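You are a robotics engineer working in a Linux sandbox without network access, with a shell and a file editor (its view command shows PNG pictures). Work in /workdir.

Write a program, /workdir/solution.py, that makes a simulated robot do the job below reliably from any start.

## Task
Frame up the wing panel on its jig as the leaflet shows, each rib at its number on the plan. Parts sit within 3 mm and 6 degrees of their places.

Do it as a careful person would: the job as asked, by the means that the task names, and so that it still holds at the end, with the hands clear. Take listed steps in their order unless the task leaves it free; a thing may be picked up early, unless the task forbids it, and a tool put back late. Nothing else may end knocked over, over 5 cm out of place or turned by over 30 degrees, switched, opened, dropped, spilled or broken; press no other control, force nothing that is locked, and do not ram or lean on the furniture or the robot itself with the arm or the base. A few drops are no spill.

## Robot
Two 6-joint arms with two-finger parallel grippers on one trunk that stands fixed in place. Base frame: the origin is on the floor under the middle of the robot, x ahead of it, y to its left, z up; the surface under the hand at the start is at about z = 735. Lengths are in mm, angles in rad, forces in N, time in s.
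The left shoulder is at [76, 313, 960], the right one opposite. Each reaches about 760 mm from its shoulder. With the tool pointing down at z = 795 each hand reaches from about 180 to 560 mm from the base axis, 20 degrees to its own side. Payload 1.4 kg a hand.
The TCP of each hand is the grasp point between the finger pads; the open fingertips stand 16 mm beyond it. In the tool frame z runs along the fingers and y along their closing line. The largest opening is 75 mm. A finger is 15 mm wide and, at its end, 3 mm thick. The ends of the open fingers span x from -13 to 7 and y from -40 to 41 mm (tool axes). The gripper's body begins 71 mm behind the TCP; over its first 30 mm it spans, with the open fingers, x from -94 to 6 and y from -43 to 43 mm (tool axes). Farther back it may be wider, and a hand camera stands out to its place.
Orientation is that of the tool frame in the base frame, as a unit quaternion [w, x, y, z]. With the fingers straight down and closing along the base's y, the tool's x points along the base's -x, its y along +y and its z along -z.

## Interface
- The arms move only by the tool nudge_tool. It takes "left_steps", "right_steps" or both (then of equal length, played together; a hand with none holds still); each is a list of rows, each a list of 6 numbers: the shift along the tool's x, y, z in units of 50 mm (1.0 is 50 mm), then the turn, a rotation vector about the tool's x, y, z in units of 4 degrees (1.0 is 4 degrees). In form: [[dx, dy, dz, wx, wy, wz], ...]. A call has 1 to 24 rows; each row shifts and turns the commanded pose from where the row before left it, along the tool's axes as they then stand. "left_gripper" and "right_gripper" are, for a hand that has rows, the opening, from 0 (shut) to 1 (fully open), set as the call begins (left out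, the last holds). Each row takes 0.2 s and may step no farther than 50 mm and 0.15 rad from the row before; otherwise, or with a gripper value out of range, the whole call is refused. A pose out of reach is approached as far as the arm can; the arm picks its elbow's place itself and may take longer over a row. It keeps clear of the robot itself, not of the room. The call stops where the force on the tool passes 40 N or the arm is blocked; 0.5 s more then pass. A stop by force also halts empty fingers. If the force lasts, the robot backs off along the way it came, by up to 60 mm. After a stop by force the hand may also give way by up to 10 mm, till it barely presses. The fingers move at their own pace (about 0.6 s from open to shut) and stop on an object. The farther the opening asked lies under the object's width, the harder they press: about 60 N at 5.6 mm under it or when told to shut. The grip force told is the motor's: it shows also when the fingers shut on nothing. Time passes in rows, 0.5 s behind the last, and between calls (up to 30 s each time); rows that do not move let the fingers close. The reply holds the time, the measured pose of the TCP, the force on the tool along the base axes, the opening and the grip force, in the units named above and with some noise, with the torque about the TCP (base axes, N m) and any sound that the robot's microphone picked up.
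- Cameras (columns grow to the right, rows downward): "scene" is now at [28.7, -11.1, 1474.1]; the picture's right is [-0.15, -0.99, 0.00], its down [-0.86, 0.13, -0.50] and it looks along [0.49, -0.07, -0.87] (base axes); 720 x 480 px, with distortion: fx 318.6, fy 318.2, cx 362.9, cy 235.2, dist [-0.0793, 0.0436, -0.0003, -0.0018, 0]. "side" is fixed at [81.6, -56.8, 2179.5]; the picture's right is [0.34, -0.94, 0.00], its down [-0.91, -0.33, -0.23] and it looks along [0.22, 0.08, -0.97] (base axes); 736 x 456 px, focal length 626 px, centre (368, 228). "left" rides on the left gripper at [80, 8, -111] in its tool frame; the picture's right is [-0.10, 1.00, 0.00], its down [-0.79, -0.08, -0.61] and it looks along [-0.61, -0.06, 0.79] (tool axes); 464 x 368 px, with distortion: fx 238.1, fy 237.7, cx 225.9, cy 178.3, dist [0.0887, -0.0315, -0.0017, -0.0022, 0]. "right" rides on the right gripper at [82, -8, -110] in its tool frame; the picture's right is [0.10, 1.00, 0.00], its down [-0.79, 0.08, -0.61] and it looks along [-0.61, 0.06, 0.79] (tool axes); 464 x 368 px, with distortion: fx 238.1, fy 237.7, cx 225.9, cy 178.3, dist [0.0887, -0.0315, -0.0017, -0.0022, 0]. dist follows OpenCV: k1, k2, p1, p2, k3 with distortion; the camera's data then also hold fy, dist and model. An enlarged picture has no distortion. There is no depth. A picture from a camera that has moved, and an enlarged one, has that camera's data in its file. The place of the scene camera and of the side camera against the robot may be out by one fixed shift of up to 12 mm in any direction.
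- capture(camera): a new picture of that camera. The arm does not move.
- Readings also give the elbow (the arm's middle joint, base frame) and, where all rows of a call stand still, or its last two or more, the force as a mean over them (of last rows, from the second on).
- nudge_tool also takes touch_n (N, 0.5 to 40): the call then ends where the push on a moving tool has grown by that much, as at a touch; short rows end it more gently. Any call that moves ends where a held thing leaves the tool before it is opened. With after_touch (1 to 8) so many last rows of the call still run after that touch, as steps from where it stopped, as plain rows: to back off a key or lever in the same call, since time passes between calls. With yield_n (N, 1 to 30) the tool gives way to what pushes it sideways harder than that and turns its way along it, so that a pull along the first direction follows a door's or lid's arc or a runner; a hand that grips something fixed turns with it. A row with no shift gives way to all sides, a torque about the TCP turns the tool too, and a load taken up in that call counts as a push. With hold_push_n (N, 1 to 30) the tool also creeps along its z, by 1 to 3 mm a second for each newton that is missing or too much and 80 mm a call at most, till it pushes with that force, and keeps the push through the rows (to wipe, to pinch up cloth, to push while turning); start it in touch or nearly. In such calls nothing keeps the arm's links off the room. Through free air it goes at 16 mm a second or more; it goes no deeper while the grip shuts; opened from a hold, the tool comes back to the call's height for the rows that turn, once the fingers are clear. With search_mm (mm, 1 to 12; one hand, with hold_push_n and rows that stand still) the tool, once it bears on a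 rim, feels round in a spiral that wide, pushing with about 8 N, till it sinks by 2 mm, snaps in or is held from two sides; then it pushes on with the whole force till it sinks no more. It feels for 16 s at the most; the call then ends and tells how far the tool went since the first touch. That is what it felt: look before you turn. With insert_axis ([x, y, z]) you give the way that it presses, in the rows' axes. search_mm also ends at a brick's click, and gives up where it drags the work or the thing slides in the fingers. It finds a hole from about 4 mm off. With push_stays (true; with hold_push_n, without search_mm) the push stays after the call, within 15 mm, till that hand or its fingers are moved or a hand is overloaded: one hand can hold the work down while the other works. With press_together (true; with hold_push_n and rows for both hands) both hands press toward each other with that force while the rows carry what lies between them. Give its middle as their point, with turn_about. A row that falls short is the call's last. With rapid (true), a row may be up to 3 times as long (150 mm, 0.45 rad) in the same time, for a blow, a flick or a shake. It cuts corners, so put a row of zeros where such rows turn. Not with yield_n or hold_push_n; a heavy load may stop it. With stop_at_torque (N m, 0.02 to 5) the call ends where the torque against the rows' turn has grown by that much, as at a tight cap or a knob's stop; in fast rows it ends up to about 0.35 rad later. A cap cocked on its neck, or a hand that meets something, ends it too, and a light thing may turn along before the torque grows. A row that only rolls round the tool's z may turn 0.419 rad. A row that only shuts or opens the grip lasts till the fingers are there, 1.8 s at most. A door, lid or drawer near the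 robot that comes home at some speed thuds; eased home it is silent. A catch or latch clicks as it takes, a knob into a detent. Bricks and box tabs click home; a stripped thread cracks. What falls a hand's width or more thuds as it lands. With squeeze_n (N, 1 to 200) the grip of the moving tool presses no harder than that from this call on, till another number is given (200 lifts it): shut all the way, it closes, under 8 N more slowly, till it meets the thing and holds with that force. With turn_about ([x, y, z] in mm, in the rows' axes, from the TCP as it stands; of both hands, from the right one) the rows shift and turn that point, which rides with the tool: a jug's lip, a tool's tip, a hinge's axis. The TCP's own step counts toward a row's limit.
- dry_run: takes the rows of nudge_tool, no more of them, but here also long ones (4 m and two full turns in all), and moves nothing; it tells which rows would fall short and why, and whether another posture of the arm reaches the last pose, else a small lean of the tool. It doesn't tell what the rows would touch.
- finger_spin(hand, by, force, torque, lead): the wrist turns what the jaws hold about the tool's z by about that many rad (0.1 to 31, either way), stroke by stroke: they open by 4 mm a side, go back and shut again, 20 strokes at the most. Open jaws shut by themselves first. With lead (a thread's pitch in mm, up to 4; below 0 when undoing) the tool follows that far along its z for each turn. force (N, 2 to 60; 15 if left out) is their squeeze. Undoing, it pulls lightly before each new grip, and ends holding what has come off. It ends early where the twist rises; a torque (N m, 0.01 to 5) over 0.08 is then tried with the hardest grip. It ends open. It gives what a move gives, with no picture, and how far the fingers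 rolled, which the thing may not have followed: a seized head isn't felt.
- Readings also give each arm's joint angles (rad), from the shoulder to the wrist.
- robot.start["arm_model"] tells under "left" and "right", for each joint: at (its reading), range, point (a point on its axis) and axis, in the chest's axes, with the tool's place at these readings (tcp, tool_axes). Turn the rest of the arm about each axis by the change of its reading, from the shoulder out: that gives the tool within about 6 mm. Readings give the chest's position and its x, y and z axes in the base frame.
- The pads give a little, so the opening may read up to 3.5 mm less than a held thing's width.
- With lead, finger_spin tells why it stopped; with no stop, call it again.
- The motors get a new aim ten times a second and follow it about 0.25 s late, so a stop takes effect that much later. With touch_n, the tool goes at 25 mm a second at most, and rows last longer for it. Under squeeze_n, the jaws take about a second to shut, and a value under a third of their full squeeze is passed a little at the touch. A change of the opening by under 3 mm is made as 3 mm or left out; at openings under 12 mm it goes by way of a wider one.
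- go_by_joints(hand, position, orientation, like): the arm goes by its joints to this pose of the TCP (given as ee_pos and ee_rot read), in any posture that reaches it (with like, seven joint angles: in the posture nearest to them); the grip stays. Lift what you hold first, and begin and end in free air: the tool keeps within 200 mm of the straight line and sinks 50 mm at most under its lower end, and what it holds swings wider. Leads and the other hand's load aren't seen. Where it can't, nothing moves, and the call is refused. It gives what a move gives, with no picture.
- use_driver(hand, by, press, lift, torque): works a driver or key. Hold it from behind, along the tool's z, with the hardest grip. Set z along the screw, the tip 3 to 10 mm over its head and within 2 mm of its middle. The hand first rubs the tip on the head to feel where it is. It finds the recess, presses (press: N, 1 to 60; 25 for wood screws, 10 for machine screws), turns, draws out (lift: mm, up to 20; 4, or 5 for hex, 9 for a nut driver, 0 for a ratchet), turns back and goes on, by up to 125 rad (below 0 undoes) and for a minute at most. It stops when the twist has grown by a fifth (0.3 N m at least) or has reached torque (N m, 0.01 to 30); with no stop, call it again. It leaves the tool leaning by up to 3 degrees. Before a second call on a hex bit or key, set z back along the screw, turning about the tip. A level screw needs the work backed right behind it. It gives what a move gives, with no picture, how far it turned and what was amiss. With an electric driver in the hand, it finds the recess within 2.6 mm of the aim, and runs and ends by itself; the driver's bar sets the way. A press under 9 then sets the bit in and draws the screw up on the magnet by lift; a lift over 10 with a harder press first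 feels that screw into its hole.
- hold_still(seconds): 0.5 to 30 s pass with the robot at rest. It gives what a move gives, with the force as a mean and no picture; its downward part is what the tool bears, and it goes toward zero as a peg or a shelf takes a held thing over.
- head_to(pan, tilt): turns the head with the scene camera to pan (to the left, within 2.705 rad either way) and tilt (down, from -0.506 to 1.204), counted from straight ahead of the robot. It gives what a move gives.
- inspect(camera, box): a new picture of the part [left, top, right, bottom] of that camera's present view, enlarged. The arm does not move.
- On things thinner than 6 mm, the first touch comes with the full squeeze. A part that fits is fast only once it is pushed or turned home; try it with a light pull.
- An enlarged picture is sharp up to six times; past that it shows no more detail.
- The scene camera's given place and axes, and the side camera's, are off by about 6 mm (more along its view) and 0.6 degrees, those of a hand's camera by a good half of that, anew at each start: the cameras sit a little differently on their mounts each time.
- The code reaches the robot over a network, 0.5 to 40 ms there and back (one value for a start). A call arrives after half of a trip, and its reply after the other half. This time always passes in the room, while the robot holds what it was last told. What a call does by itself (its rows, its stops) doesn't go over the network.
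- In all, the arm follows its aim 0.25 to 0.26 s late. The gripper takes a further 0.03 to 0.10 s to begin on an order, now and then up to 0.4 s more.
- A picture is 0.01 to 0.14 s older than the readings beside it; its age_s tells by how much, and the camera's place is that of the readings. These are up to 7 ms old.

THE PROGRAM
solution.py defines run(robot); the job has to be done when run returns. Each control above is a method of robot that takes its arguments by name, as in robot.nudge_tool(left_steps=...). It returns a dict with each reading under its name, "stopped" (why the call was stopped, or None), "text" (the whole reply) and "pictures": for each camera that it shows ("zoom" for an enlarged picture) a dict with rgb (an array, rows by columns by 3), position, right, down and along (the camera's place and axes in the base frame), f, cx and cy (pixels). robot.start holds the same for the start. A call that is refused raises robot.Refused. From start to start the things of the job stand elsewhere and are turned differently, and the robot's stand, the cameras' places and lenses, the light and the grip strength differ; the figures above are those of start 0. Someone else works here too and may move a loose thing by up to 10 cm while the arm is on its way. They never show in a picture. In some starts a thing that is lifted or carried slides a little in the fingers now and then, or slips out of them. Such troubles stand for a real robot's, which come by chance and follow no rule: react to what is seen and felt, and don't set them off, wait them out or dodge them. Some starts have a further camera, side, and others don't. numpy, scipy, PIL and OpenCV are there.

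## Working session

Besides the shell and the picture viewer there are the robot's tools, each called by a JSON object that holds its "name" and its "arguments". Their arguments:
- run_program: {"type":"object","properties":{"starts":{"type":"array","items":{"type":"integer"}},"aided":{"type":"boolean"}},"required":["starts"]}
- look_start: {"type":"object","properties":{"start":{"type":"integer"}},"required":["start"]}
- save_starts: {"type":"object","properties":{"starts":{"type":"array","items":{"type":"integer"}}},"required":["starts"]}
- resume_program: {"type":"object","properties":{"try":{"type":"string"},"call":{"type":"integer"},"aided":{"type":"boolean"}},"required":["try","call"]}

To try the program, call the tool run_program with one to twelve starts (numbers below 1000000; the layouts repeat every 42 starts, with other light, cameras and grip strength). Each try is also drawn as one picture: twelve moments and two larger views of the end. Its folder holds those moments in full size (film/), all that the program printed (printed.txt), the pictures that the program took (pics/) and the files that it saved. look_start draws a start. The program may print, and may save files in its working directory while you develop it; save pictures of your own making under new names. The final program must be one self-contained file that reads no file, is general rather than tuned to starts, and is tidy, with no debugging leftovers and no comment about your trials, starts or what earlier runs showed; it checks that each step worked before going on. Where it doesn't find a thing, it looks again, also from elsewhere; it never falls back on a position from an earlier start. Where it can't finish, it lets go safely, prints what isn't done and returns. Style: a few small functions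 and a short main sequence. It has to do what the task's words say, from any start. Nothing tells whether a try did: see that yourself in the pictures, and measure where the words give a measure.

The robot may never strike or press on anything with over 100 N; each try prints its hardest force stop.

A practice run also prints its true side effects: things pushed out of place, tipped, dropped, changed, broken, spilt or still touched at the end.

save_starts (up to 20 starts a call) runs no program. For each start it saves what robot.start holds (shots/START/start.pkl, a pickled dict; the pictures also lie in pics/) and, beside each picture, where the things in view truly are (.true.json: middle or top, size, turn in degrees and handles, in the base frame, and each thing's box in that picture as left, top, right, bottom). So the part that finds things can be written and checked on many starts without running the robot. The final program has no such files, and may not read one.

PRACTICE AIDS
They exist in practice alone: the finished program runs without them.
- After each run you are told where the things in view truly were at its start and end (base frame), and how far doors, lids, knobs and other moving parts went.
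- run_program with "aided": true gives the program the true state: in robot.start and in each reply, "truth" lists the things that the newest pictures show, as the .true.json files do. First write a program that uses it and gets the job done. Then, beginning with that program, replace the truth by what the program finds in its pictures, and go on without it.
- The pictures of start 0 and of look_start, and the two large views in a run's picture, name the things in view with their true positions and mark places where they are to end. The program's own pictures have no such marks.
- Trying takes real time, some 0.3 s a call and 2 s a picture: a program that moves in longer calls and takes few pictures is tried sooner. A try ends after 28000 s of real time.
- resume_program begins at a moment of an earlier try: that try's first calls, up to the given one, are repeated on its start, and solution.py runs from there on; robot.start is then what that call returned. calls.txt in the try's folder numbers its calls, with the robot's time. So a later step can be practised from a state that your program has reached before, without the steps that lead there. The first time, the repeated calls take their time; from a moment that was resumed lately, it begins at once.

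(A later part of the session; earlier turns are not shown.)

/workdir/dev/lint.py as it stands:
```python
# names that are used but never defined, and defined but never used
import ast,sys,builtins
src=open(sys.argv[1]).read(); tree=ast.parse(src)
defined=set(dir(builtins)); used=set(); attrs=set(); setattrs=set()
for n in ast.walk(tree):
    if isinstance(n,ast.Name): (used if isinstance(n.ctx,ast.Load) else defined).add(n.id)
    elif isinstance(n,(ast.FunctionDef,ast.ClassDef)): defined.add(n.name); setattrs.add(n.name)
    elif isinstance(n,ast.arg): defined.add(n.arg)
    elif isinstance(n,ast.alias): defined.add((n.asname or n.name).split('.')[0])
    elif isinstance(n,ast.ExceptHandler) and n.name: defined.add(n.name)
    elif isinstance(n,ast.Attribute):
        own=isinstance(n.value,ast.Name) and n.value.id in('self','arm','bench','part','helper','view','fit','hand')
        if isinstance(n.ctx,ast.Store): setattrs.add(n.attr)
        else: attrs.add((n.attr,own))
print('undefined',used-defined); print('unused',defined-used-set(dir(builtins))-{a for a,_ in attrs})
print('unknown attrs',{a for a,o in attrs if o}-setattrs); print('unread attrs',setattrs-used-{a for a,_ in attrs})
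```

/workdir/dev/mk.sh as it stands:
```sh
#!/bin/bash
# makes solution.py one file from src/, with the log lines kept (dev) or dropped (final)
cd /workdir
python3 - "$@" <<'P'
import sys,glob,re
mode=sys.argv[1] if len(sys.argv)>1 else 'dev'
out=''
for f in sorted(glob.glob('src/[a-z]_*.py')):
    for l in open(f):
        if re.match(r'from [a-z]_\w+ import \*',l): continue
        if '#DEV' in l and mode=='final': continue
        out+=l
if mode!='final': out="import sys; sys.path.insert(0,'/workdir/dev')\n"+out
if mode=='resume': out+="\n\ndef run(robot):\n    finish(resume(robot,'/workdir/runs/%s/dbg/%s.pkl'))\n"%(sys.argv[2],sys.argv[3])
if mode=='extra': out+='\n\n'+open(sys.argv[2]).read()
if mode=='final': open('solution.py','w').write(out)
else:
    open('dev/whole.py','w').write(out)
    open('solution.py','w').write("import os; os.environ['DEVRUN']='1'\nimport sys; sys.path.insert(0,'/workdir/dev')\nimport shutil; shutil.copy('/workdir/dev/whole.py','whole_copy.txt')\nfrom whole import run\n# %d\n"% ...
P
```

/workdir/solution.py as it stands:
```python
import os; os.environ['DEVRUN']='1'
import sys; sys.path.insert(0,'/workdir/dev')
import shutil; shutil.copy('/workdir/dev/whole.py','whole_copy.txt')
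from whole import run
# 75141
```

```bash
cd /workdir; cat src/f_job.py
```

```text
from e_bench import *
# ---------------------------------------------------------------- planning a move

RELAY_COST = 55


def grips(part, rough):
    """Ways to hold a part, as its pose in the tool's frame, each with a cost that grows with the tool's lean.

    Rough ones are only good for fetching it.
    """
    shifts, skews, pitches, rolls = (0,), (0,), (5, 15, 25, 33), (0,)
    if part.wedge and rough:
        shifts, rolls = (0, 45, -45, 90, -90, 135, -135), range(-21, 22, 3)
    elif part.long:
        shifts, rolls = (0, 45, -45, 90, -90), (0, 3, -3) if part.wedge else range(-36, 37, 3)
    elif part.width < 10:
        rolls = range(-20, 21, 5)
    if rough and not part.long:
        skews, pitches = (0, 20, -20, 30, -30, 40, -40) if part.width > 10 else (0,), pitches + (42,)
    for shift, skew, yaw, pitch, roll in itertools.product(shifts, skews, (0, 180), pitches, rolls):
        tips = part.grasp + shift * X - (0.7 * part.width * abs(np.sin(roll * DEG)) + 3 * bool(skew)) * Z
        yield (abs(shift) / 4 + abs(skew) + (pitch - 5) / 2 + (9 if part.wedge else 3) * abs(roll),
               inv(tool_pose(tips, yaw + skew, pitch, roll) @ frame(-FINGERTIPS)))


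def askew(part, grip):
    """Whether the fingers lean so much that they hold the wedge by its corners only."""
    return part.wedge and abs(grip[1, 2]) > np.sin(4.5 * DEG)


def gripped(part, grip):
    """The grip once the fingers have shut: they centre a part and square it."""
    pivot = carry(grip, (carry(inv(grip), FINGERTIPS)[0], *part.middle[1:]))
    turn = np.cross(grip[:3, 1], Y * np.sign(grip[1, 1]))
    turn = unit(turn) * np.arcsin(norm(turn)) * (not askew(part, grip))
    return frame(pivot * (1, 0, 1), turn) @ frame(-pivot) @ grip


def effort(arm, tool):
    """The cost of a tool pose: a stretched arm is less exact, and one that reaches across nears the trunk and the other arm."""
    x, y, _ = carry(inv(arm.base), tool[:3, 3]) - arm.points[0]
    across, camera_inside = -arm.sign * y, -arm.sign * tool[1, 0] > 0.5
    return (0.7 * max(np.hypot(x, y) - 480, 0) + 0.1 * max(across - 313, 0)
            + 3 * max(np.arctan2(across, x) / DEG - 62, 0) + 10 * camera_inside)


def can_hold(bench, arm, grip, pose):
    """Whether the arm reaches a part at this pose with some room to spare, also for its camera, and can lift it."""
    tool = pose @ inv(grip)
    outward = unit((tool[:3, 3] - carry(arm.base, arm.points[0])) * (1, 1, 0))
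    if any(arm.reach(frame(9 * outward + up * Z) @ tool) is None for up in (30, 0)):
        return False
    edges = np.concatenate([carry(at, shape.edges[:, :3]) for shape, at in bench.built() + bench.loose()])
    return norm(edges - (tool @ arm.mount)[:3, 3], axis=1).min() > 29


def viewpoint(helper, taken, points, yaws, backs):
    """A pose from which the free hand's camera sees one of these points, well clear of the room taken by the other hand."""
    hand = hand_shape(FULL_OPENING).corners
    for point, back, pitch, yaw in itertools.product(points, backs, (25, 32), yaws):
        goal = tool_pose((*point[:2], 70), -helper.sign * yaw)
        goal = tool_pose(carry(goal, back * X), -helper.sign * yaw, pitch)
        apart = (helper.sign * carry(goal, hand)[:, 1]).min() - (helper.sign * taken[:, 1]).max()
        if apart > 35 and helper.reach(goal) is not None:
            return [goal]
    return []


def viewpoints(helper, part, grip):
    """Where the free hand looks at a part's place from: its side, and for a long one also its end."""
    taken = carry(part.place @ inv(grip), hand_shape(part.opening).corners)
    if not part.long:
        return viewpoint(helper, taken, [carry(part.place, part.grasp)], (80, 60), range(150, 331, 20))
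    points = [carry(part.place, -helper.sign * out * X) for out in (160, 190, 220, 250)]
    return viewpoint(helper, taken, points, (15, 35), (40, 70, 100)) + viewpoint(helper, taken, points, (90, 75, 60), (40, 70))


def best_move(bench, part, start, goal, limit, whim):
    """The cheapest (cost, arm, grip) under a limit that takes a part from one pose to another.

    The cost is infinite if there is none. Whim blurs the costs, so that a new try goes another way.
    """
    final = goal is part.place
    moves = [(lean + 0.3 * effort(arm, start @ inv(grip)) + (1 if final else 0.3) * effort(arm, goal @ inv(grip))
              + whim * RANDOM.random(), arm, grip) for lean, grip in grips(part, not final) for arm in bench.arms]
    for cost, arm, grip in sorted((move for move in moves if move[0] < limit), key=lambda move: move[0]):
        shut = gripped(part, grip)
        if can_hold(bench, arm, grip, start) and can_hold(bench, arm, shut, goal):
            if not final or len(viewpoints(arm.mate, part, shut)) > part.long:
                return cost, arm, grip
    return np.inf, None, None


def plan(bench, part, whim):
    """The arm, grip and goal of a part's next move: to its place, or to a stand from where it can be taken there."""
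    best = *best_move(bench, part, part.pose, part.place, np.inf, whim), part.place
    if best[0] > RELAY_COST + 10:
        for count, stand in zip(range(40), part.lanes if part.long else bench.stands(part)):
            if count > 20 and best[1] is not None:
                break
            onward = RELAY_COST + best_move(bench, part, stand, part.place, best[0] - RELAY_COST, 0)[0]
            cost, arm, grip = best_move(bench, part, part.pose, stand, best[0] - onward, whim) if onward < best[0] else (np.inf,) * 3
            if cost + onward < best[0]:
                best = cost + onward, arm, grip, stand
    if best[1] is None:
        raise Trouble(f"the {part.name} is out of reach")
    note('plan', part.name, best[0], best[1].side, deg(twist(inv(best[2]) @ DOWN)), deg(twist(best[3])))  #DEV
    return best[1:]


# ---------------------------------------------------------------- picking and placing


def pick(bench, part, arm, grip):
    """Looks at a part from just above it, takes it and lifts it."""
    def above(height):
        tool = part.pose @ inv(grip)
        return frame((height + max(part.shortfall(tool, part.opening) - 0.7, 0)) * Z) @ tool

    clear = part.height - part.grasp[2] + 12
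    arm.travel(above(clear), opening=part.opening)
    arm.settle(above(clear))
    bench.locate(part, arm)
    arm.settle(above(clear), 3)
    arm.settle(above(0), 1.1)
    part.home = part.pose if part.home is None else part.home
    arm.held, arm.grip = part, gripped(part, inv(arm.pose()) @ part.pose)
    squeeze = 10 if askew(part, grip) else 200
    try:
        arm.fingers(0, squeeze)
    except Trouble:    # one finger may touch first, and hard enough to stop the arm
        arm.fingers(0, squeeze)
    note('  closed', arm.width, arm.reply[arm.side + '_finger_force'], deg(twist(inv(grip) @ inv(arm.pose()) @ part.pose)))  #DEV
    if not arm.holds():
        raise Trouble(f"the {part.name} is not between the fingers")
    arm.grip = gripped(part, inv(arm.pose()) @ part.pose)
    arm.lift(25)
    arm.local = np.eye(4)


def set_down(bench, part, arm, stand):
    """Stands a held part somewhere else than in its place."""
    tool = stand @ inv(arm.grip)
    hover = frame((8 + part.shortfall(tool, part.opening)) * Z) @ tool
    arm.travel(frame(15 * Z) @ hover)
    with suppress(Trouble):
        bench.bearings(arm)
    arm.settle(hover, tolerance=3)
    arm.lower(hover, 10)
    part.pose = stand
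    arm.let_go()


def insert(bench, part, arm, posts, first):
    """Lines a held part up just above its place and lowers it. Returns the drop that the fingers leave it."""
    def above(height):
        return frame(height * Z) @ part.place @ inv(arm.grip)

    hover = max(part.entry + 2.5, part.shortfall(above(0), arm.width) + 1.5)
    if first:
        arm.travel(above(hover + 16))
    arm.settle(above(hover + (12 if first else 4)), 2.5)
    bench.sight(part, arm, posts, *(([3, 1, 3, 6 if part.long else 2, 2, 1], 1) if first else ([1, 1, 1, 2, 1, 0.5],)))
    drop = part.shortfall(above(0), arm.width)
    hover = max(part.entry + 2.5, drop + 1.5)
    arm.settle(above(hover), 0.6)
    arm.lower(above(hover), hover - drop + (4 if drop < 3 else 1))
    bench.sight(part, arm, posts, [1.5, 1, 2, 1.5, 1.5, 0.5])
    aside, height = part.off(part.pose, frame(drop * Z) @ part.place)
    note('  down off', aside, height, 'rest', drop)  #DEV
    if aside > (1.3 if drop > 5 else 2.5) or height > 3.5:
        raise Trouble(f"the {part.name} has not gone in")
    return drop


def place(bench, part, arm):
    """Puts a held part in its place, lets go once it is down, and checks how it sits."""
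    posts = viewpoints(arm.mate, part, arm.grip) or [arm.mate.pose()]
    for tries_left in range(4, -1, -1):
        try:
            drop = insert(bench, part, arm, posts, first=not over_jig(arm.pose()) or tries_left % 4 == 0)
            break
        except Trouble as trouble:
            note('  RETRY', trouble)  #DEV
            if not tries_left or not arm.holds():
                raise
            arm.lift(part.entry + 3)
    arm.let_go()
    bench.sight(part, arm, posts, [1, 1, 1 + drop, 1.5, 1, 0.5])
    part.done = max(part.off(part.pose, part.place)) < 2.5
    note('PLACED', part.name, part.done, *part.off(part.pose, part.place))  #DEV


def move(bench, part, whim):
    """Takes a part to its place, or to a stand on the way there."""
    if part.pose is None:
        bench.sweep(part)
    arm, grip, goal = plan(bench, part, whim)
    arm.mate.park(400, 130)
    arm.local = np.eye(4)
    pick(bench, part, arm, grip)
    if goal is part.place:
        place(bench, part, arm)
    else:
        set_down(bench, part, arm, goal)


def spare_stand(bench, part, arm):
    """Where a held part can wait: on the plan, on free mat, where it was taken from, or else on its place."""
    stands = part.lanes if part.long else itertools.islice(bench.stands(part), 30)
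    return next((stand for stand in (*stands, part.home) if can_hold(bench, arm, arm.grip, stand)), part.place)


def empty_hands(bench):
    """Puts down whatever a hand still holds after a step that did not work."""
    for arm in bench.arms:
        arm.restart()
        if arm.holds():
            with suppress(Trouble):
                arm.lift(25)
                set_down(bench, arm.held, arm, spare_stand(bench, arm.held, arm))
        if arm.holds():
            with suppress(Trouble):
                arm.lower(arm.pose(), carry(arm.pose(), FINGERTIPS)[2] - MAT_Z, touch_n=8)
            arm.held.pose = arm.pose() @ arm.grip
        if arm.held:
            arm.let_go()


def build(bench, part):
    """Tries till a part is in its place; after any trouble it starts over with empty hands and a new look."""
    troubles, unsure = 0, part.pose is None
    for _ in range(7):
        try:
            if unsure:
                empty_hands(bench)
                bench.survey()
            unsure = False
            move(bench, part, whim=6 * troubles)
        except (Trouble, bench.robot.Refused) as trouble:
            print(f"{part.name}: {trouble}")
            troubles, unsure = troubles + 1, True
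        if part.done:
            return
    raise Trouble(f"the {part.name} is not in its place")


def prepare(bench):
    """Finds the things on the bench, if need be with the head turned otherwise, and calibrates the arms."""
    for pan in (0.0, 0.1, -0.1, 0.5, -0.5):
        try:
            bench.robot.head_to(pan=pan, tilt=1.05)
            bench.survey()
            for arm in bench.arms:
                bench.calibrate(arm)
            return
        except Trouble as trouble:
            print(trouble)
    raise Trouble("the bench is not as the leaflet shows")


def withdraw(bench):
    """Leaves both hands empty and clear of the work."""
    with suppress(Trouble, bench.robot.Refused):
        empty_hands(bench)
    for arm in bench.arms:
        with suppress(Trouble, bench.robot.Refused):
            arm.park()


def run(robot):
    robot = spy(robot)  #DEV
    bench = Bench(robot)
    finish(bench, True)  #DEV
def finish(bench, fresh=False):  #DEV
    robot = bench.robot  #DEV
    try:
        if not fresh: raise StopIteration  #DEV
        prepare(bench)
        raise StopIteration  #DEV
    except StopIteration:  #DEV
      try:  #DEV
        for part in bench.parts:
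            if part.done: continue  #DEV
            checkpoint(bench, part.name)  #DEV
            build(bench, part)
      except (Trouble, robot.Refused) as trouble: print(trouble)  #DEV
    except (Trouble, robot.Refused) as trouble:
        print(trouble)
    withdraw(bench)
    print("Not done:", ", ".join(part.name for part in bench.parts if not part.done) or "nothing")
```

```bash
cd /workdir; dev/mk.sh final; wc solution.py; python3 dev/lint.py solution.py; cp solution.py dev/final_047.py; head -40 solution.py; tail -25 solution.py
```

```text
 1338  8510 66203 solution.py
undefined set()
unused {'run', '_', '__init__'}
unknown attrs set()
unread attrs {'run', '__init__'}
import copy
import itertools
from contextlib import suppress

import cv2
import numpy as np
from numpy.linalg import inv, norm
from scipy.ndimage import gaussian_filter1d
from scipy.optimize import least_squares, linear_sum_assignment
from scipy.spatial.transform import Rotation

# ---------------------------------------------------------------- geometry (mm, rad)

DEG = np.pi / 180
X, Y, Z = np.eye(3)


def frame(shift=(0, 0, 0), turn=(0, 0, 0)):
    """A pose from a position and a rotation vector."""
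    pose = np.eye(4)
    pose[:3, :3] = cv2.Rodrigues(np.array(turn, float))[0]
    pose[:3, 3] = shift
    return pose


def twist(pose):
    """Position and rotation vector of a pose."""
    return np.r_[pose[:3, 3], Rotation.from_matrix(pose[:3, :3]).as_rotvec()]


def from_axes(position, axes):
    pose = frame(position)
    u, _, v = np.linalg.svd(np.transpose(axes))
    pose[:3, :3] = u @ v
    return pose


def carry(pose, points):
    return np.asarray(points, float) @ pose[:3, :3].T + pose[:3, 3]

            return
        except Trouble as trouble:
            print(trouble)
    raise Trouble("the bench is not as the leaflet shows")


def withdraw(bench):
    """Leaves both hands empty and clear of the work."""
    with suppress(Trouble, bench.robot.Refused):
        empty_hands(bench)
    for arm in bench.arms:
        with suppress(Trouble, bench.robot.Refused):
            arm.park()


def run(robot):
    bench = Bench(robot)
    try:
        prepare(bench)
        for part in bench.parts:
            build(bench, part)
    except (Trouble, robot.Refused) as trouble:
        print(trouble)
    withdraw(bench)
    print("Not done:", ", ".join(part.name for part in bench.parts if not part.done) or "nothing")
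```

{"name": "run_program", "arguments": {"starts": [84,85,86,89,90,92,93,95,96,98,122,124], "aided": false}}

```text
start 84: the program ran to its end; ended at 1367 s after 566 calls; force stops 0; side effects: none; picture: runs/047_start84/film.png
truly, at the start (base frame, mm): wing jig middle [443.0, -20.0, 761.0], turned -90.0 degrees; leading edge strip middle [630.0, -14.0, 767.0], turned -93.0 degrees; trailing edge strip middle [584.0, -14.0, 762.0], turned -84.0 degrees; slotted spar web middle [309.0, -10.0, 756.0], turned -90.0 degrees; numbered rib middle [411.0, -365.0, 759.0], turned -180.0 degrees; numbered rib middle [411.0, 332.0, 759.0], turned 180.0 degrees; numbered rib middle [523.0, -362.0, 758.0], turned 180.0 degrees; numbered rib middle [523.0, 334.0, 758.0], turned 180.0 degrees; numbered rib middle [355.0, -360.0, 758.0], turned -180.0 degrees; numbered rib middle [355.0, 337.0, 757.0], turned -180.0 degrees; numbered rib middle [467.0, -357.0, 757.0], turned 180.0 degrees; numbered rib middle [467.0, 339.0, 756.0], turned 180.0 degrees; numbered rib middle [579.0, 340.0, 756.0], turned 180.0 degrees; top spar middle [277.0, -20.0, 762.0], turned -90.0 degrees; wing tip block middle [586.0, -334.0, 753.0], turned -4.0 degrees; green project board middle [455.0, -20.0, 747.0], turned -90.0 degrees
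truly, at the end (base frame, mm): wing jig middle [443.0, -20.0, 761.0], turned -90.0 degrees; leading edge strip middle [363.0, -14.0, 771.0], turned -90.0 degrees; trailing edge strip middle [504.0, -14.0, 766.0], turned -90.0 degrees; slotted spar web middle [408.0, -10.0, 772.0], turned -90.0 degrees; numbered rib middle [435.0, 170.0, 775.0], turned -90.0 degrees; numbered rib middle [434.0, 125.0, 775.0], turned -90.0 degrees; numbered rib middle [433.0, 80.0, 774.0], turned -90.0 degrees; numbered rib middle [431.0, 35.0, 774.0], turned -90.0 degrees; numbered rib middle [430.0, -10.0, 774.0], turned -90.0 degrees; numbered rib middle [429.0, -55.0, 773.0], turned -90.0 degrees; numbered rib middle [428.0, -100.0, 773.0], turned -90.0 degrees; numbered rib middle [427.0, -145.0, 772.0], turned -90.0 degrees; numbered rib middle [425.0, -190.0, 772.0], turned -90.0 degrees; top spar middle [409.0, -8.0, 781.0], turned -90.0 degrees; wing tip block middle [424.0, -216.0, 769.0], turned -90.0 degrees; racing drone middle [408.0, 781.0, 963.0], turned -2.0 degrees
Not done: nothing

start 85: the program ran to its end; ended at 1292 s after 540 calls; force stops 0; side effects: none; picture: runs/047_start85/film.png
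truly, at the start (base frame, mm): wing jig middle [443.0, 30.0, 761.0], turned -90.0 degrees; leading edge strip middle [630.0, 36.0, 767.0], turned -93.0 degrees; trailing edge strip middle [584.0, 36.0, 762.0], turned -84.0 degrees; slotted spar web middle [309.0, 40.0, 756.0], turned -90.0 degrees; numbered rib middle [411.0, -315.0, 759.0], turned -180.0 degrees; numbered rib middle [411.0, 382.0, 759.0], turned 180.0 degrees; numbered rib middle [523.0, -312.0, 758.0], turned 180.0 degrees; numbered rib middle [523.0, 384.0, 758.0], turned 180.0 degrees; numbered rib middle [355.0, -310.0, 758.0], turned -180.0 degrees; numbered rib middle [355.0, 387.0, 757.0], turned -180.0 degrees; numbered rib middle [467.0, -307.0, 757.0], turned 180.0 degrees; numbered rib middle [467.0, 389.0, 756.0], turned 180.0 degrees; numbered rib middle [579.0, 390.0, 756.0], turned 180.0 degrees; top spar middle [277.0, 30.0, 762.0], turned -90.0 degrees; wing tip block middle [586.0, -284.0, 753.0], turned -4.0 degrees; green project board middle [455.0, 30.0, 747.0], turned -90.0 degrees
truly, at the end (base frame, mm): wing jig middle [443.0, 30.0, 761.0], turned -90.0 degrees; leading edge strip middle [363.0, 36.0, 771.0], turned -90.0 degrees; trailing edge strip middle [504.0, 35.0, 766.0], turned -90.0 degrees; slotted spar web middle [408.0, 40.0, 772.0], turned -90.0 degrees; numbered rib middle [435.0, 220.0, 775.0], turned -90.0 degrees; numbered rib middle [434.0, 175.0, 775.0], turned -90.0 degrees; numbered rib middle [432.0, 130.0, 774.0], turned -90.0 degrees; numbered rib middle [431.0, 85.0, 774.0], turned -90.0 degrees; numbered rib middle [430.0, 40.0, 774.0], turned -90.0 degrees; numbered rib middle [429.0, -5.0, 773.0], turned -90.0 degrees; numbered rib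 middle [428.0, -50.0, 773.0], turned -90.0 degrees; numbered rib middle [426.0, -95.0, 772.0], turned -90.0 degrees; numbered rib middle [425.0, -140.0, 772.0], turned -90.0 degrees; top spar middle [408.0, 40.0, 781.0], turned -90.0 degrees; wing tip block middle [424.0, -167.0, 769.0], turned -90.0 degrees; racing drone middle [408.0, 831.0, 963.0], turned -2.0 degrees
Not done: nothing

start 86: the program ran to its end; ended at 1378 s after 575 calls; force stops 0; side effects: none; picture: runs/047_start86/film.png
truly, at the start (base frame, mm): wing jig middle [443.0, -120.0, 761.0], turned -90.0 degrees; leading edge strip middle [630.0, -114.0, 767.0], turned -93.0 degrees; trailing edge strip middle [584.0, -114.0, 762.0], turned -84.0 degrees; slotted spar web middle [309.0, -110.0, 756.0], turned -90.0 degrees; numbered rib middle [411.0, -465.0, 759.0], turned -180.0 degrees; numbered rib middle [411.0, 232.0, 759.0], turned 180.0 degrees; numbered rib middle [523.0, -462.0, 758.0], turned 180.0 degrees; numbered rib middle [523.0, 234.0, 758.0], turned 180.0 degrees; numbered rib middle [355.0, -460.0, 758.0], turned -180.0 degrees; numbered rib middle [355.0, 237.0, 757.0], turned -180.0 degrees; numbered rib middle [467.0, -457.0, 757.0], turned 180.0 degrees; numbered rib middle [467.0, 239.0, 756.0], turned 180.0 degrees; numbered rib middle [579.0, 240.0, 756.0], turned 180.0 degrees; top spar middle [277.0, -120.0, 762.0], turned -90.0 degrees; wing tip block middle [586.0, -434.0, 753.0], turned -4.0 degrees; green project board middle [455.0, -120.0, 747.0], turned -90.0 degrees
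truly, at the end (base frame, mm): wing jig middle [443.0, -120.0, 761.0], turned -90.0 degrees; leading edge strip middle [362.0, -114.0, 771.0], turned -90.0 degrees; trailing edge strip middle [503.0, -114.0, 766.0], turned -90.0 degrees; slotted spar web middle [408.0, -110.0, 772.0], turned -90.0 degrees; numbered rib middle [436.0, 70.0, 775.0], turned -90.0 degrees; numbered rib middle [434.0, 25.0, 775.0], turned -90.0 degrees; numbered rib middle [433.0, -20.0, 774.0], turned -90.0 degrees; numbered rib middle [431.0, -65.0, 774.0], turned -90.0 degrees; numbered rib middle [430.0, -110.0, 774.0], turned -90.0 degrees; numbered rib middle [428.0, -155.0, 773.0], turned -90.0 degrees; numbered rib middle [427.0, -200.0, 773.0], turned -90.0 degrees; numbered rib middle [425.0, -245.0, 772.0], turned -90.0 degrees; numbered rib middle [424.0, -290.0, 772.0], turned -90.0 degrees; top spar middle [408.0, -108.0, 781.0], turned -90.0 degrees; wing tip block middle [424.0, -317.0, 769.0], turned -90.0 degrees; drone prop middle [63.0, 618.0, 953.0], turned 8.0 degrees
Not done: nothing

start 89: the program ran to its end; ended at 1075 s after 457 calls; force stops 0; side effects: none; picture: runs/047_start89/film.png
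truly, at the start (base frame, mm): wing jig middle [393.0, 80.0, 761.0], turned -90.0 degrees; leading edge strip middle [580.0, 86.0, 767.0], turned -93.0 degrees; trailing edge strip middle [534.0, 86.0, 762.0], turned -84.0 degrees; slotted spar web middle [259.0, 90.0, 756.0], turned -90.0 degrees; numbered rib middle [361.0, -265.0, 759.0], turned -180.0 degrees; numbered rib middle [361.0, 432.0, 759.0], turned 180.0 degrees; numbered rib middle [473.0, -262.0, 758.0], turned 180.0 degrees; numbered rib middle [473.0, 434.0, 758.0], turned 180.0 degrees; numbered rib middle [305.0, -260.0, 758.0], turned -180.0 degrees; numbered rib middle [305.0, 437.0, 757.0], turned -180.0 degrees; numbered rib middle [417.0, -257.0, 757.0], turned 180.0 degrees; numbered rib middle [417.0, 439.0, 756.0], turned 180.0 degrees; numbered rib middle [529.0, 440.0, 756.0], turned 180.0 degrees; top spar middle [227.0, 80.0, 762.0], turned -90.0 degrees; wing tip block middle [536.0, -234.0, 753.0], turned -4.0 degrees; green project board middle [405.0, 80.0, 747.0], turned -90.0 degrees
truly, at the end (base frame, mm): wing jig middle [393.0, 80.0, 761.0], turned -90.0 degrees; leading edge strip middle [312.0, 85.0, 771.0], turned -90.0 degrees; trailing edge strip middle [454.0, 85.0, 766.0], turned -90.0 degrees; slotted spar web middle [358.0, 90.0, 772.0], turned -90.0 degrees; numbered rib middle [385.0, 270.0, 775.0], turned -90.0 degrees; numbered rib middle [384.0, 225.0, 775.0], turned -90.0 degrees; numbered rib middle [383.0, 180.0, 774.0], turned -90.0 degrees; numbered rib middle [381.0, 135.0, 774.0], turned -90.0 degrees; numbered rib middle [380.0, 90.0, 774.0], turned -90.0 degrees; numbered rib middle [379.0, 45.0, 773.0], turned -90.0 degrees; numbered rib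 middle [377.0, 0.0, 773.0], turned -90.0 degrees; numbered rib middle [376.0, -45.0, 772.0], turned -91.0 degrees; numbered rib middle [375.0, -90.0, 772.0], turned -90.0 degrees; top spar middle [359.0, 91.0, 781.0], turned -90.0 degrees; wing tip block middle [375.0, -116.0, 769.0], turned -89.0 degrees; carbon arm middle [149.0, 784.0, 952.0], turned 3.0 degrees
Not done: nothing

start 90: the program ran to its end; ended at 1210 s after 506 calls; force stops 0; side effects: none; picture: runs/047_start90/film.png
truly, at the start (base frame, mm): wing jig middle [393.0, -120.0, 761.0], turned -90.0 degrees; leading edge strip middle [580.0, -114.0, 767.0], turned -93.0 degrees; trailing edge strip middle [534.0, -114.0, 762.0], turned -84.0 degrees; slotted spar web middle [259.0, -110.0, 756.0], turned -90.0 degrees; numbered rib middle [361.0, -465.0, 759.0], turned -180.0 degrees; numbered rib middle [361.0, 232.0, 759.0], turned 180.0 degrees; numbered rib middle [473.0, -462.0, 758.0], turned 180.0 degrees; numbered rib middle [473.0, 234.0, 758.0], turned 180.0 degrees; numbered rib middle [305.0, -460.0, 758.0], turned -180.0 degrees; numbered rib middle [305.0, 237.0, 757.0], turned -180.0 degrees; numbered rib middle [417.0, -457.0, 757.0], turned 180.0 degrees; numbered rib middle [417.0, 239.0, 756.0], turned 180.0 degrees; numbered rib middle [529.0, 240.0, 756.0], turned 180.0 degrees; top spar middle [227.0, -120.0, 762.0], turned -90.0 degrees; wing tip block middle [536.0, -434.0, 753.0], turned -4.0 degrees; green project board middle [405.0, -120.0, 747.0], turned -90.0 degrees
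truly, at the end (base frame, mm): wing jig middle [393.0, -120.0, 761.0], turned -90.0 degrees; leading edge strip middle [312.0, -114.0, 771.0], turned -90.0 degrees; trailing edge strip middle [454.0, -114.0, 766.0], turned -90.0 degrees; slotted spar web middle [358.0, -109.0, 772.0], turned -90.0 degrees; numbered rib middle [385.0, 71.0, 775.0], turned -90.0 degrees; numbered rib middle [384.0, 26.0, 775.0], turned -90.0 degrees; numbered rib middle [383.0, -19.0, 774.0], turned -90.0 degrees; numbered rib middle [382.0, -65.0, 774.0], turned -90.0 degrees; numbered rib middle [380.0, -109.0, 774.0], turned -90.0 degrees; numbered rib middle [379.0, -154.0, 773.0], turned -90.0 degrees; numbered rib middle [378.0, -200.0, 773.0], turned -90.0 degrees; numbered rib middle [376.0, -245.0, 772.0], turned -90.0 degrees; numbered rib middle [375.0, -290.0, 772.0], turned -90.0 degrees; top spar middle [359.0, -107.0, 781.0], turned -90.0 degrees; wing tip block middle [374.0, -317.0, 769.0], turned -90.0 degrees; carbon arm middle [149.0, 584.0, 952.0], turned 3.0 degrees
Not done: nothing

start 92: the program ran to its end; ended at 1625 s after 661 calls; force stops 0; side effects: none; picture: runs/047_start92/film.png
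truly, at the start (base frame, mm): wing jig middle [493.0, -70.0, 761.0], turned -90.0 degrees; leading edge strip middle [680.0, -64.0, 767.0], turned -93.0 degrees; trailing edge strip middle [634.0, -64.0, 762.0], turned -84.0 degrees; slotted spar web middle [359.0, -60.0, 756.0], turned -90.0 degrees; numbered rib middle [461.0, -415.0, 759.0], turned -180.0 degrees; numbered rib middle [461.0, 282.0, 759.0], turned 180.0 degrees; numbered rib middle [573.0, -412.0, 758.0], turned 180.0 degrees; numbered rib middle [573.0, 284.0, 758.0], turned 180.0 degrees; numbered rib middle [405.0, -410.0, 758.0], turned -180.0 degrees; numbered rib middle [405.0, 287.0, 757.0], turned -180.0 degrees; numbered rib middle [517.0, -407.0, 757.0], turned 180.0 degrees; numbered rib middle [517.0, 289.0, 756.0], turned 180.0 degrees; numbered rib middle [629.0, 290.0, 756.0], turned 180.0 degrees; top spar middle [327.0, -70.0, 762.0], turned -90.0 degrees; wing tip block middle [636.0, -384.0, 753.0], turned -4.0 degrees; carbon arm middle [249.0, 634.0, 952.0], turned 3.0 degrees
truly, at the end (base frame, mm): wing jig middle [493.0, -70.0, 761.0], turned -90.0 degrees; leading edge strip middle [413.0, -64.0, 771.0], turned -90.0 degrees; trailing edge strip middle [554.0, -64.0, 766.0], turned -90.0 degrees; slotted spar web middle [458.0, -60.0, 772.0], turned -90.0 degrees; numbered rib middle [485.0, 121.0, 775.0], turned -90.0 degrees; numbered rib middle [484.0, 75.0, 775.0], turned -90.0 degrees; numbered rib middle [483.0, 30.0, 774.0], turned -90.0 degrees; numbered rib middle [482.0, -14.0, 774.0], turned -90.0 degrees; numbered rib middle [480.0, -59.0, 774.0], turned -90.0 degrees; numbered rib middle [479.0, -105.0, 773.0], turned -90.0 degrees; numbered rib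 middle [478.0, -150.0, 773.0], turned -90.0 degrees; numbered rib middle [477.0, -194.0, 772.0], turned -90.0 degrees; numbered rib middle [475.0, -240.0, 772.0], turned -90.0 degrees; top spar middle [459.0, -57.0, 781.0], turned -90.0 degrees; wing tip block middle [475.0, -266.0, 769.0], turned -90.0 degrees; carbon arm middle [249.0, 634.0, 952.0], turned 3.0 degrees
Not done: nothing

start 93: the program ran to its end; ended at 1336 s after 562 calls; force stops 0; side effects: none; picture: runs/047_start93/film.png
truly, at the start (base frame, mm): wing jig middle [443.0, -70.0, 761.0], turned -90.0 degrees; leading edge strip middle [630.0, -64.0, 767.0], turned -93.0 degrees; trailing edge strip middle [584.0, -64.0, 762.0], turned -84.0 degrees; slotted spar web middle [309.0, -60.0, 756.0], turned -90.0 degrees; numbered rib middle [411.0, -415.0, 759.0], turned -180.0 degrees; numbered rib middle [411.0, 282.0, 759.0], turned 180.0 degrees; numbered rib middle [523.0, -412.0, 758.0], turned 180.0 degrees; numbered rib middle [523.0, 284.0, 758.0], turned 180.0 degrees; numbered rib middle [355.0, -410.0, 758.0], turned -180.0 degrees; numbered rib middle [355.0, 287.0, 757.0], turned -180.0 degrees; numbered rib middle [467.0, -407.0, 757.0], turned 180.0 degrees; numbered rib middle [467.0, 289.0, 756.0], turned 180.0 degrees; numbered rib middle [579.0, 290.0, 756.0], turned 180.0 degrees; top spar middle [277.0, -70.0, 762.0], turned -90.0 degrees; wing tip block middle [586.0, -384.0, 753.0], turned -4.0 degrees; green project board middle [455.0, -70.0, 747.0], turned -90.0 degrees
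truly, at the end (base frame, mm): wing jig middle [443.0, -70.0, 761.0], turned -90.0 degrees; leading edge strip middle [362.0, -64.0, 771.0], turned -90.0 degrees; trailing edge strip middle [504.0, -64.0, 766.0], turned -90.0 degrees; slotted spar web middle [408.0, -60.0, 772.0], turned -90.0 degrees; numbered rib middle [435.0, 120.0, 775.0], turned -90.0 degrees; numbered rib middle [434.0, 75.0, 775.0], turned -90.0 degrees; numbered rib middle [433.0, 30.0, 774.0], turned -90.0 degrees; numbered rib middle [431.0, -15.0, 774.0], turned -90.0 degrees; numbered rib middle [430.0, -60.0, 774.0], turned -90.0 degrees; numbered rib middle [429.0, -105.0, 773.0], turned -90.0 degrees; numbered rib middle [427.0, -150.0, 773.0], turned -90.0 degrees; numbered rib middle [426.0, -194.0, 772.0], turned -91.0 degrees; numbered rib middle [425.0, -240.0, 772.0], turned -90.0 degrees; top spar middle [409.0, -58.0, 781.0], turned -90.0 degrees; wing tip block middle [425.0, -266.0, 769.0], turned -89.0 degrees; racing drone middle [408.0, 731.0, 963.0], turned -2.0 degrees
Not done: nothing

start 95: the program ran to its end; ended at 1482 s after 594 calls; force stops 0; side effects: none; picture: runs/047_start95/film.png
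truly, at the start (base frame, mm): wing jig middle [493.0, 30.0, 761.0], turned -90.0 degrees; leading edge strip middle [680.0, 36.0, 767.0], turned -93.0 degrees; trailing edge strip middle [634.0, 36.0, 762.0], turned -84.0 degrees; slotted spar web middle [359.0, 40.0, 756.0], turned -90.0 degrees; numbered rib middle [461.0, -315.0, 759.0], turned -180.0 degrees; numbered rib middle [461.0, 382.0, 759.0], turned 180.0 degrees; numbered rib middle [573.0, -312.0, 758.0], turned 180.0 degrees; numbered rib middle [573.0, 384.0, 758.0], turned 180.0 degrees; numbered rib middle [405.0, -310.0, 758.0], turned -180.0 degrees; numbered rib middle [405.0, 387.0, 757.0], turned -180.0 degrees; numbered rib middle [517.0, -307.0, 757.0], turned 180.0 degrees; numbered rib middle [517.0, 389.0, 756.0], turned 180.0 degrees; numbered rib middle [629.0, 390.0, 756.0], turned 180.0 degrees; top spar middle [327.0, 30.0, 762.0], turned -90.0 degrees; wing tip block middle [636.0, -284.0, 753.0], turned -4.0 degrees; racing drone middle [458.0, 831.0, 963.0], turned -2.0 degrees
truly, at the end (base frame, mm): wing jig middle [493.0, 30.0, 761.0], turned -90.0 degrees; leading edge strip middle [412.0, 36.0, 771.0], turned -90.0 degrees; trailing edge strip middle [554.0, 36.0, 766.0], turned -90.0 degrees; slotted spar web middle [458.0, 40.0, 772.0], turned -90.0 degrees; numbered rib middle [485.0, 220.0, 775.0], turned -90.0 degrees; numbered rib middle [484.0, 175.0, 775.0], turned -90.0 degrees; numbered rib middle [483.0, 130.0, 774.0], turned -90.0 degrees; numbered rib middle [481.0, 85.0, 774.0], turned -90.0 degrees; numbered rib middle [480.0, 40.0, 774.0], turned -90.0 degrees; numbered rib middle [479.0, -5.0, 773.0], turned -90.0 degrees; numbered rib middle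 [478.0, -50.0, 773.0], turned -90.0 degrees; numbered rib middle [476.0, -95.0, 772.0], turned -90.0 degrees; numbered rib middle [475.0, -140.0, 772.0], turned -90.0 degrees; top spar middle [459.0, 40.0, 781.0], turned -90.0 degrees; wing tip block middle [475.0, -166.0, 769.0], turned -90.0 degrees; racing drone middle [458.0, 831.0, 963.0], turned -2.0 degrees
Not done: nothing

start 96: the program ran to its end; ended at 1462 s after 593 calls; force stops 0; side effects: none; picture: runs/047_start96/film.png
truly, at the start (base frame, mm): wing jig middle [493.0, -20.0, 761.0], turned -90.0 degrees; leading edge strip middle [680.0, -14.0, 767.0], turned -93.0 degrees; trailing edge strip middle [634.0, -14.0, 762.0], turned -84.0 degrees; slotted spar web middle [359.0, -10.0, 756.0], turned -90.0 degrees; numbered rib middle [461.0, -365.0, 759.0], turned -180.0 degrees; numbered rib middle [461.0, 332.0, 759.0], turned 180.0 degrees; numbered rib middle [573.0, -362.0, 758.0], turned 180.0 degrees; numbered rib middle [573.0, 334.0, 758.0], turned 180.0 degrees; numbered rib middle [405.0, -360.0, 758.0], turned -180.0 degrees; numbered rib middle [405.0, 337.0, 757.0], turned -180.0 degrees; numbered rib middle [517.0, -357.0, 757.0], turned 180.0 degrees; numbered rib middle [517.0, 339.0, 756.0], turned 180.0 degrees; numbered rib middle [629.0, 340.0, 756.0], turned 180.0 degrees; top spar middle [327.0, -20.0, 762.0], turned -90.0 degrees; wing tip block middle [636.0, -334.0, 753.0], turned -4.0 degrees; racing drone middle [458.0, 781.0, 963.0], turned -2.0 degrees
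truly, at the end (base frame, mm): wing jig middle [493.0, -20.0, 761.0], turned -90.0 degrees; leading edge strip middle [412.0, -14.0, 771.0], turned -90.0 degrees; trailing edge strip middle [554.0, -14.0, 766.0], turned -90.0 degrees; slotted spar web middle [458.0, -10.0, 772.0], turned -90.0 degrees; numbered rib middle [485.0, 170.0, 775.0], turned -90.0 degrees; numbered rib middle [483.0, 125.0, 775.0], turned -90.0 degrees; numbered rib middle [482.0, 80.0, 774.0], turned -90.0 degrees; numbered rib middle [481.0, 35.0, 774.0], turned -90.0 degrees; numbered rib middle [480.0, -10.0, 774.0], turned -90.0 degrees; numbered rib middle [479.0, -55.0, 773.0], turned -90.0 degrees; numbered rib middle [478.0, -100.0, 773.0], turned -90.0 degrees; numbered rib middle [476.0, -145.0, 772.0], turned -90.0 degrees; numbered rib middle [475.0, -190.0, 772.0], turned -90.0 degrees; top spar middle [458.0, -10.0, 781.0], turned -90.0 degrees; wing tip block middle [475.0, -216.0, 769.0], turned -90.0 degrees; racing drone middle [458.0, 781.0, 963.0], turned -2.0 degrees
Not done: nothing

start 98: the program ran to its end; ended at 1216 s after 503 calls; force stops 0; side effects: none; picture: runs/047_start98/film.png
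truly, at the start (base frame, mm): wing jig middle [393.0, -70.0, 761.0], turned -90.0 degrees; leading edge strip middle [580.0, -64.0, 767.0], turned -93.0 degrees; trailing edge strip middle [534.0, -64.0, 762.0], turned -84.0 degrees; slotted spar web middle [259.0, -60.0, 756.0], turned -90.0 degrees; numbered rib middle [361.0, -415.0, 759.0], turned -180.0 degrees; numbered rib middle [361.0, 282.0, 759.0], turned 180.0 degrees; numbered rib middle [473.0, -412.0, 758.0], turned 180.0 degrees; numbered rib middle [473.0, 284.0, 758.0], turned 180.0 degrees; numbered rib middle [305.0, -410.0, 758.0], turned -180.0 degrees; numbered rib middle [305.0, 287.0, 757.0], turned -180.0 degrees; numbered rib middle [417.0, -407.0, 757.0], turned 180.0 degrees; numbered rib middle [417.0, 289.0, 756.0], turned 180.0 degrees; numbered rib middle [529.0, 290.0, 756.0], turned 180.0 degrees; top spar middle [227.0, -70.0, 762.0], turned -90.0 degrees; wing tip block middle [536.0, -384.0, 753.0], turned -4.0 degrees; green project board middle [405.0, -70.0, 747.0], turned -90.0 degrees
truly, at the end (base frame, mm): wing jig middle [393.0, -70.0, 761.0], turned -90.0 degrees; leading edge strip middle [312.0, -64.0, 771.0], turned -90.0 degrees; trailing edge strip middle [454.0, -64.0, 766.0], turned -90.0 degrees; slotted spar web middle [358.0, -59.0, 772.0], turned -90.0 degrees; numbered rib middle [385.0, 121.0, 775.0], turned -90.0 degrees; numbered rib middle [384.0, 75.0, 775.0], turned -90.0 degrees; numbered rib middle [383.0, 30.0, 774.0], turned -90.0 degrees; numbered rib middle [382.0, -15.0, 774.0], turned -90.0 degrees; numbered rib middle [380.0, -60.0, 774.0], turned -90.0 degrees; numbered rib middle [379.0, -105.0, 773.0], turned -90.0 degrees; numbered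 rib middle [378.0, -150.0, 773.0], turned -90.0 degrees; numbered rib middle [376.0, -195.0, 772.0], turned -90.0 degrees; numbered rib middle [375.0, -240.0, 772.0], turned -90.0 degrees; top spar middle [359.0, -57.0, 781.0], turned -90.0 degrees; wing tip block middle [375.0, -266.0, 769.0], turned -89.0 degrees; racing drone middle [358.0, 731.0, 963.0], turned -2.0 degrees
Not done: nothing

start 122: the program ran to its end; ended at 1158 s after 492 calls; force stops 0; side effects: none; picture: runs/047_start122/film.png
truly, at the start (base frame, mm): wing jig middle [393.0, -70.0, 761.0], turned -90.0 degrees; leading edge strip middle [580.0, -64.0, 767.0], turned -93.0 degrees; trailing edge strip middle [534.0, -64.0, 762.0], turned -84.0 degrees; slotted spar web middle [259.0, -60.0, 756.0], turned -90.0 degrees; numbered rib middle [361.0, -415.0, 759.0], turned -180.0 degrees; numbered rib middle [361.0, 282.0, 759.0], turned 180.0 degrees; numbered rib middle [473.0, -412.0, 758.0], turned 180.0 degrees; numbered rib middle [473.0, 284.0, 758.0], turned 180.0 degrees; numbered rib middle [305.0, -410.0, 758.0], turned -180.0 degrees; numbered rib middle [305.0, 287.0, 757.0], turned -180.0 degrees; numbered rib middle [417.0, -407.0, 757.0], turned 180.0 degrees; numbered rib middle [417.0, 289.0, 756.0], turned 180.0 degrees; numbered rib middle [529.0, 290.0, 756.0], turned 180.0 degrees; top spar middle [227.0, -70.0, 762.0], turned -90.0 degrees; wing tip block middle [536.0, -384.0, 753.0], turned -4.0 degrees; green project board middle [405.0, -70.0, 747.0], turned -90.0 degrees
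truly, at the end (base frame, mm): wing jig middle [393.0, -70.0, 761.0], turned -90.0 degrees; leading edge strip middle [312.0, -64.0, 771.0], turned -90.0 degrees; trailing edge strip middle [454.0, -64.0, 766.0], turned -90.0 degrees; slotted spar web middle [358.0, -59.0, 772.0], turned -90.0 degrees; numbered rib middle [386.0, 120.0, 775.0], turned -90.0 degrees; numbered rib middle [384.0, 76.0, 775.0], turned -90.0 degrees; numbered rib middle [383.0, 30.0, 774.0], turned -90.0 degrees; numbered rib middle [381.0, -15.0, 774.0], turned -90.0 degrees; numbered rib middle [380.0, -60.0, 774.0], turned -90.0 degrees; numbered rib middle [379.0, -105.0, 773.0], turned -90.0 degrees; numbered rib middle [377.0, -150.0, 773.0], turned -90.0 degrees; numbered rib middle [376.0, -195.0, 772.0], turned -90.0 degrees; numbered rib middle [374.0, -240.0, 772.0], turned -90.0 degrees; top spar middle [358.0, -58.0, 781.0], turned -90.0 degrees; wing tip block middle [374.0, -267.0, 769.0], turned -90.0 degrees; racing drone middle [358.0, 731.0, 963.0], turned -2.0 degrees
Not done: nothing

start 124: the program ran to its end; ended at 1330 s after 549 calls; force stops 0; side effects: none; picture: runs/047_start124/film.png
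truly, at the start (base frame, mm): wing jig middle [393.0, -70.0, 761.0], turned -90.0 degrees; leading edge strip middle [580.0, -64.0, 767.0], turned -93.0 degrees; trailing edge strip middle [534.0, -64.0, 762.0], turned -84.0 degrees; slotted spar web middle [259.0, -60.0, 756.0], turned -90.0 degrees; numbered rib middle [361.0, -415.0, 759.0], turned -180.0 degrees; numbered rib middle [361.0, 282.0, 759.0], turned 180.0 degrees; numbered rib middle [473.0, -412.0, 758.0], turned 180.0 degrees; numbered rib middle [473.0, 284.0, 758.0], turned 180.0 degrees; numbered rib middle [305.0, -410.0, 758.0], turned -180.0 degrees; numbered rib middle [305.0, 287.0, 757.0], turned -180.0 degrees; numbered rib middle [417.0, -407.0, 757.0], turned 180.0 degrees; numbered rib middle [417.0, 289.0, 756.0], turned 180.0 degrees; numbered rib middle [529.0, 290.0, 756.0], turned 180.0 degrees; top spar middle [227.0, -70.0, 762.0], turned -90.0 degrees; wing tip block middle [536.0, -384.0, 753.0], turned -4.0 degrees; green project board middle [405.0, -70.0, 747.0], turned -90.0 degrees
truly, at the end (base frame, mm): wing jig middle [393.0, -70.0, 761.0], turned -90.0 degrees; leading edge strip middle [313.0, -63.0, 771.0], turned -90.0 degrees; trailing edge strip middle [454.0, -64.0, 766.0], turned -90.0 degrees; slotted spar web middle [358.0, -60.0, 772.0], turned -90.0 degrees; numbered rib middle [385.0, 120.0, 775.0], turned -90.0 degrees; numbered rib middle [384.0, 75.0, 775.0], turned -90.0 degrees; numbered rib middle [382.0, 30.0, 774.0], turned -90.0 degrees; numbered rib middle [381.0, -15.0, 774.0], turned -90.0 degrees; numbered rib middle [380.0, -60.0, 774.0], turned -90.0 degrees; numbered rib middle [378.0, -105.0, 773.0], turned -89.0 degrees; numbered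 rib middle [377.0, -150.0, 773.0], turned -90.0 degrees; numbered rib middle [376.0, -195.0, 772.0], turned -90.0 degrees; numbered rib middle [375.0, -240.0, 772.0], turned -90.0 degrees; top spar middle [358.0, -60.0, 781.0], turned -90.0 degrees; wing tip block middle [374.0, -266.0, 769.0], turned -89.0 degrees; racing drone middle [358.0, 731.0, 963.0], turned -2.0 degrees
Not done: nothing
```

```bash
cd /workdir; cmp solution.py dev/final_047.py && echo same; ls runs/047_start84; for d in runs/047_start*; do echo "$d: $(cat $d/printed.txt | tr '\n' '|')"; done
```

```text
same
calls.txt
film
film.png
pics
printed.txt
solution.py
runs/047_start122: Not done: nothing|
runs/047_start124: Not done: nothing|
runs/047_start84: Not done: nothing|
runs/047_start85: Not done: nothing|
runs/047_start86: Not done: nothing|
runs/047_start89: Not done: nothing|
runs/047_start90: Not done: nothing|
runs/047_start92: Not done: nothing|
runs/047_start93: Not done: nothing|
runs/047_start95: Not done: nothing|
runs/047_start96: Not done: nothing|
runs/047_start98: Not done: nothing|
```

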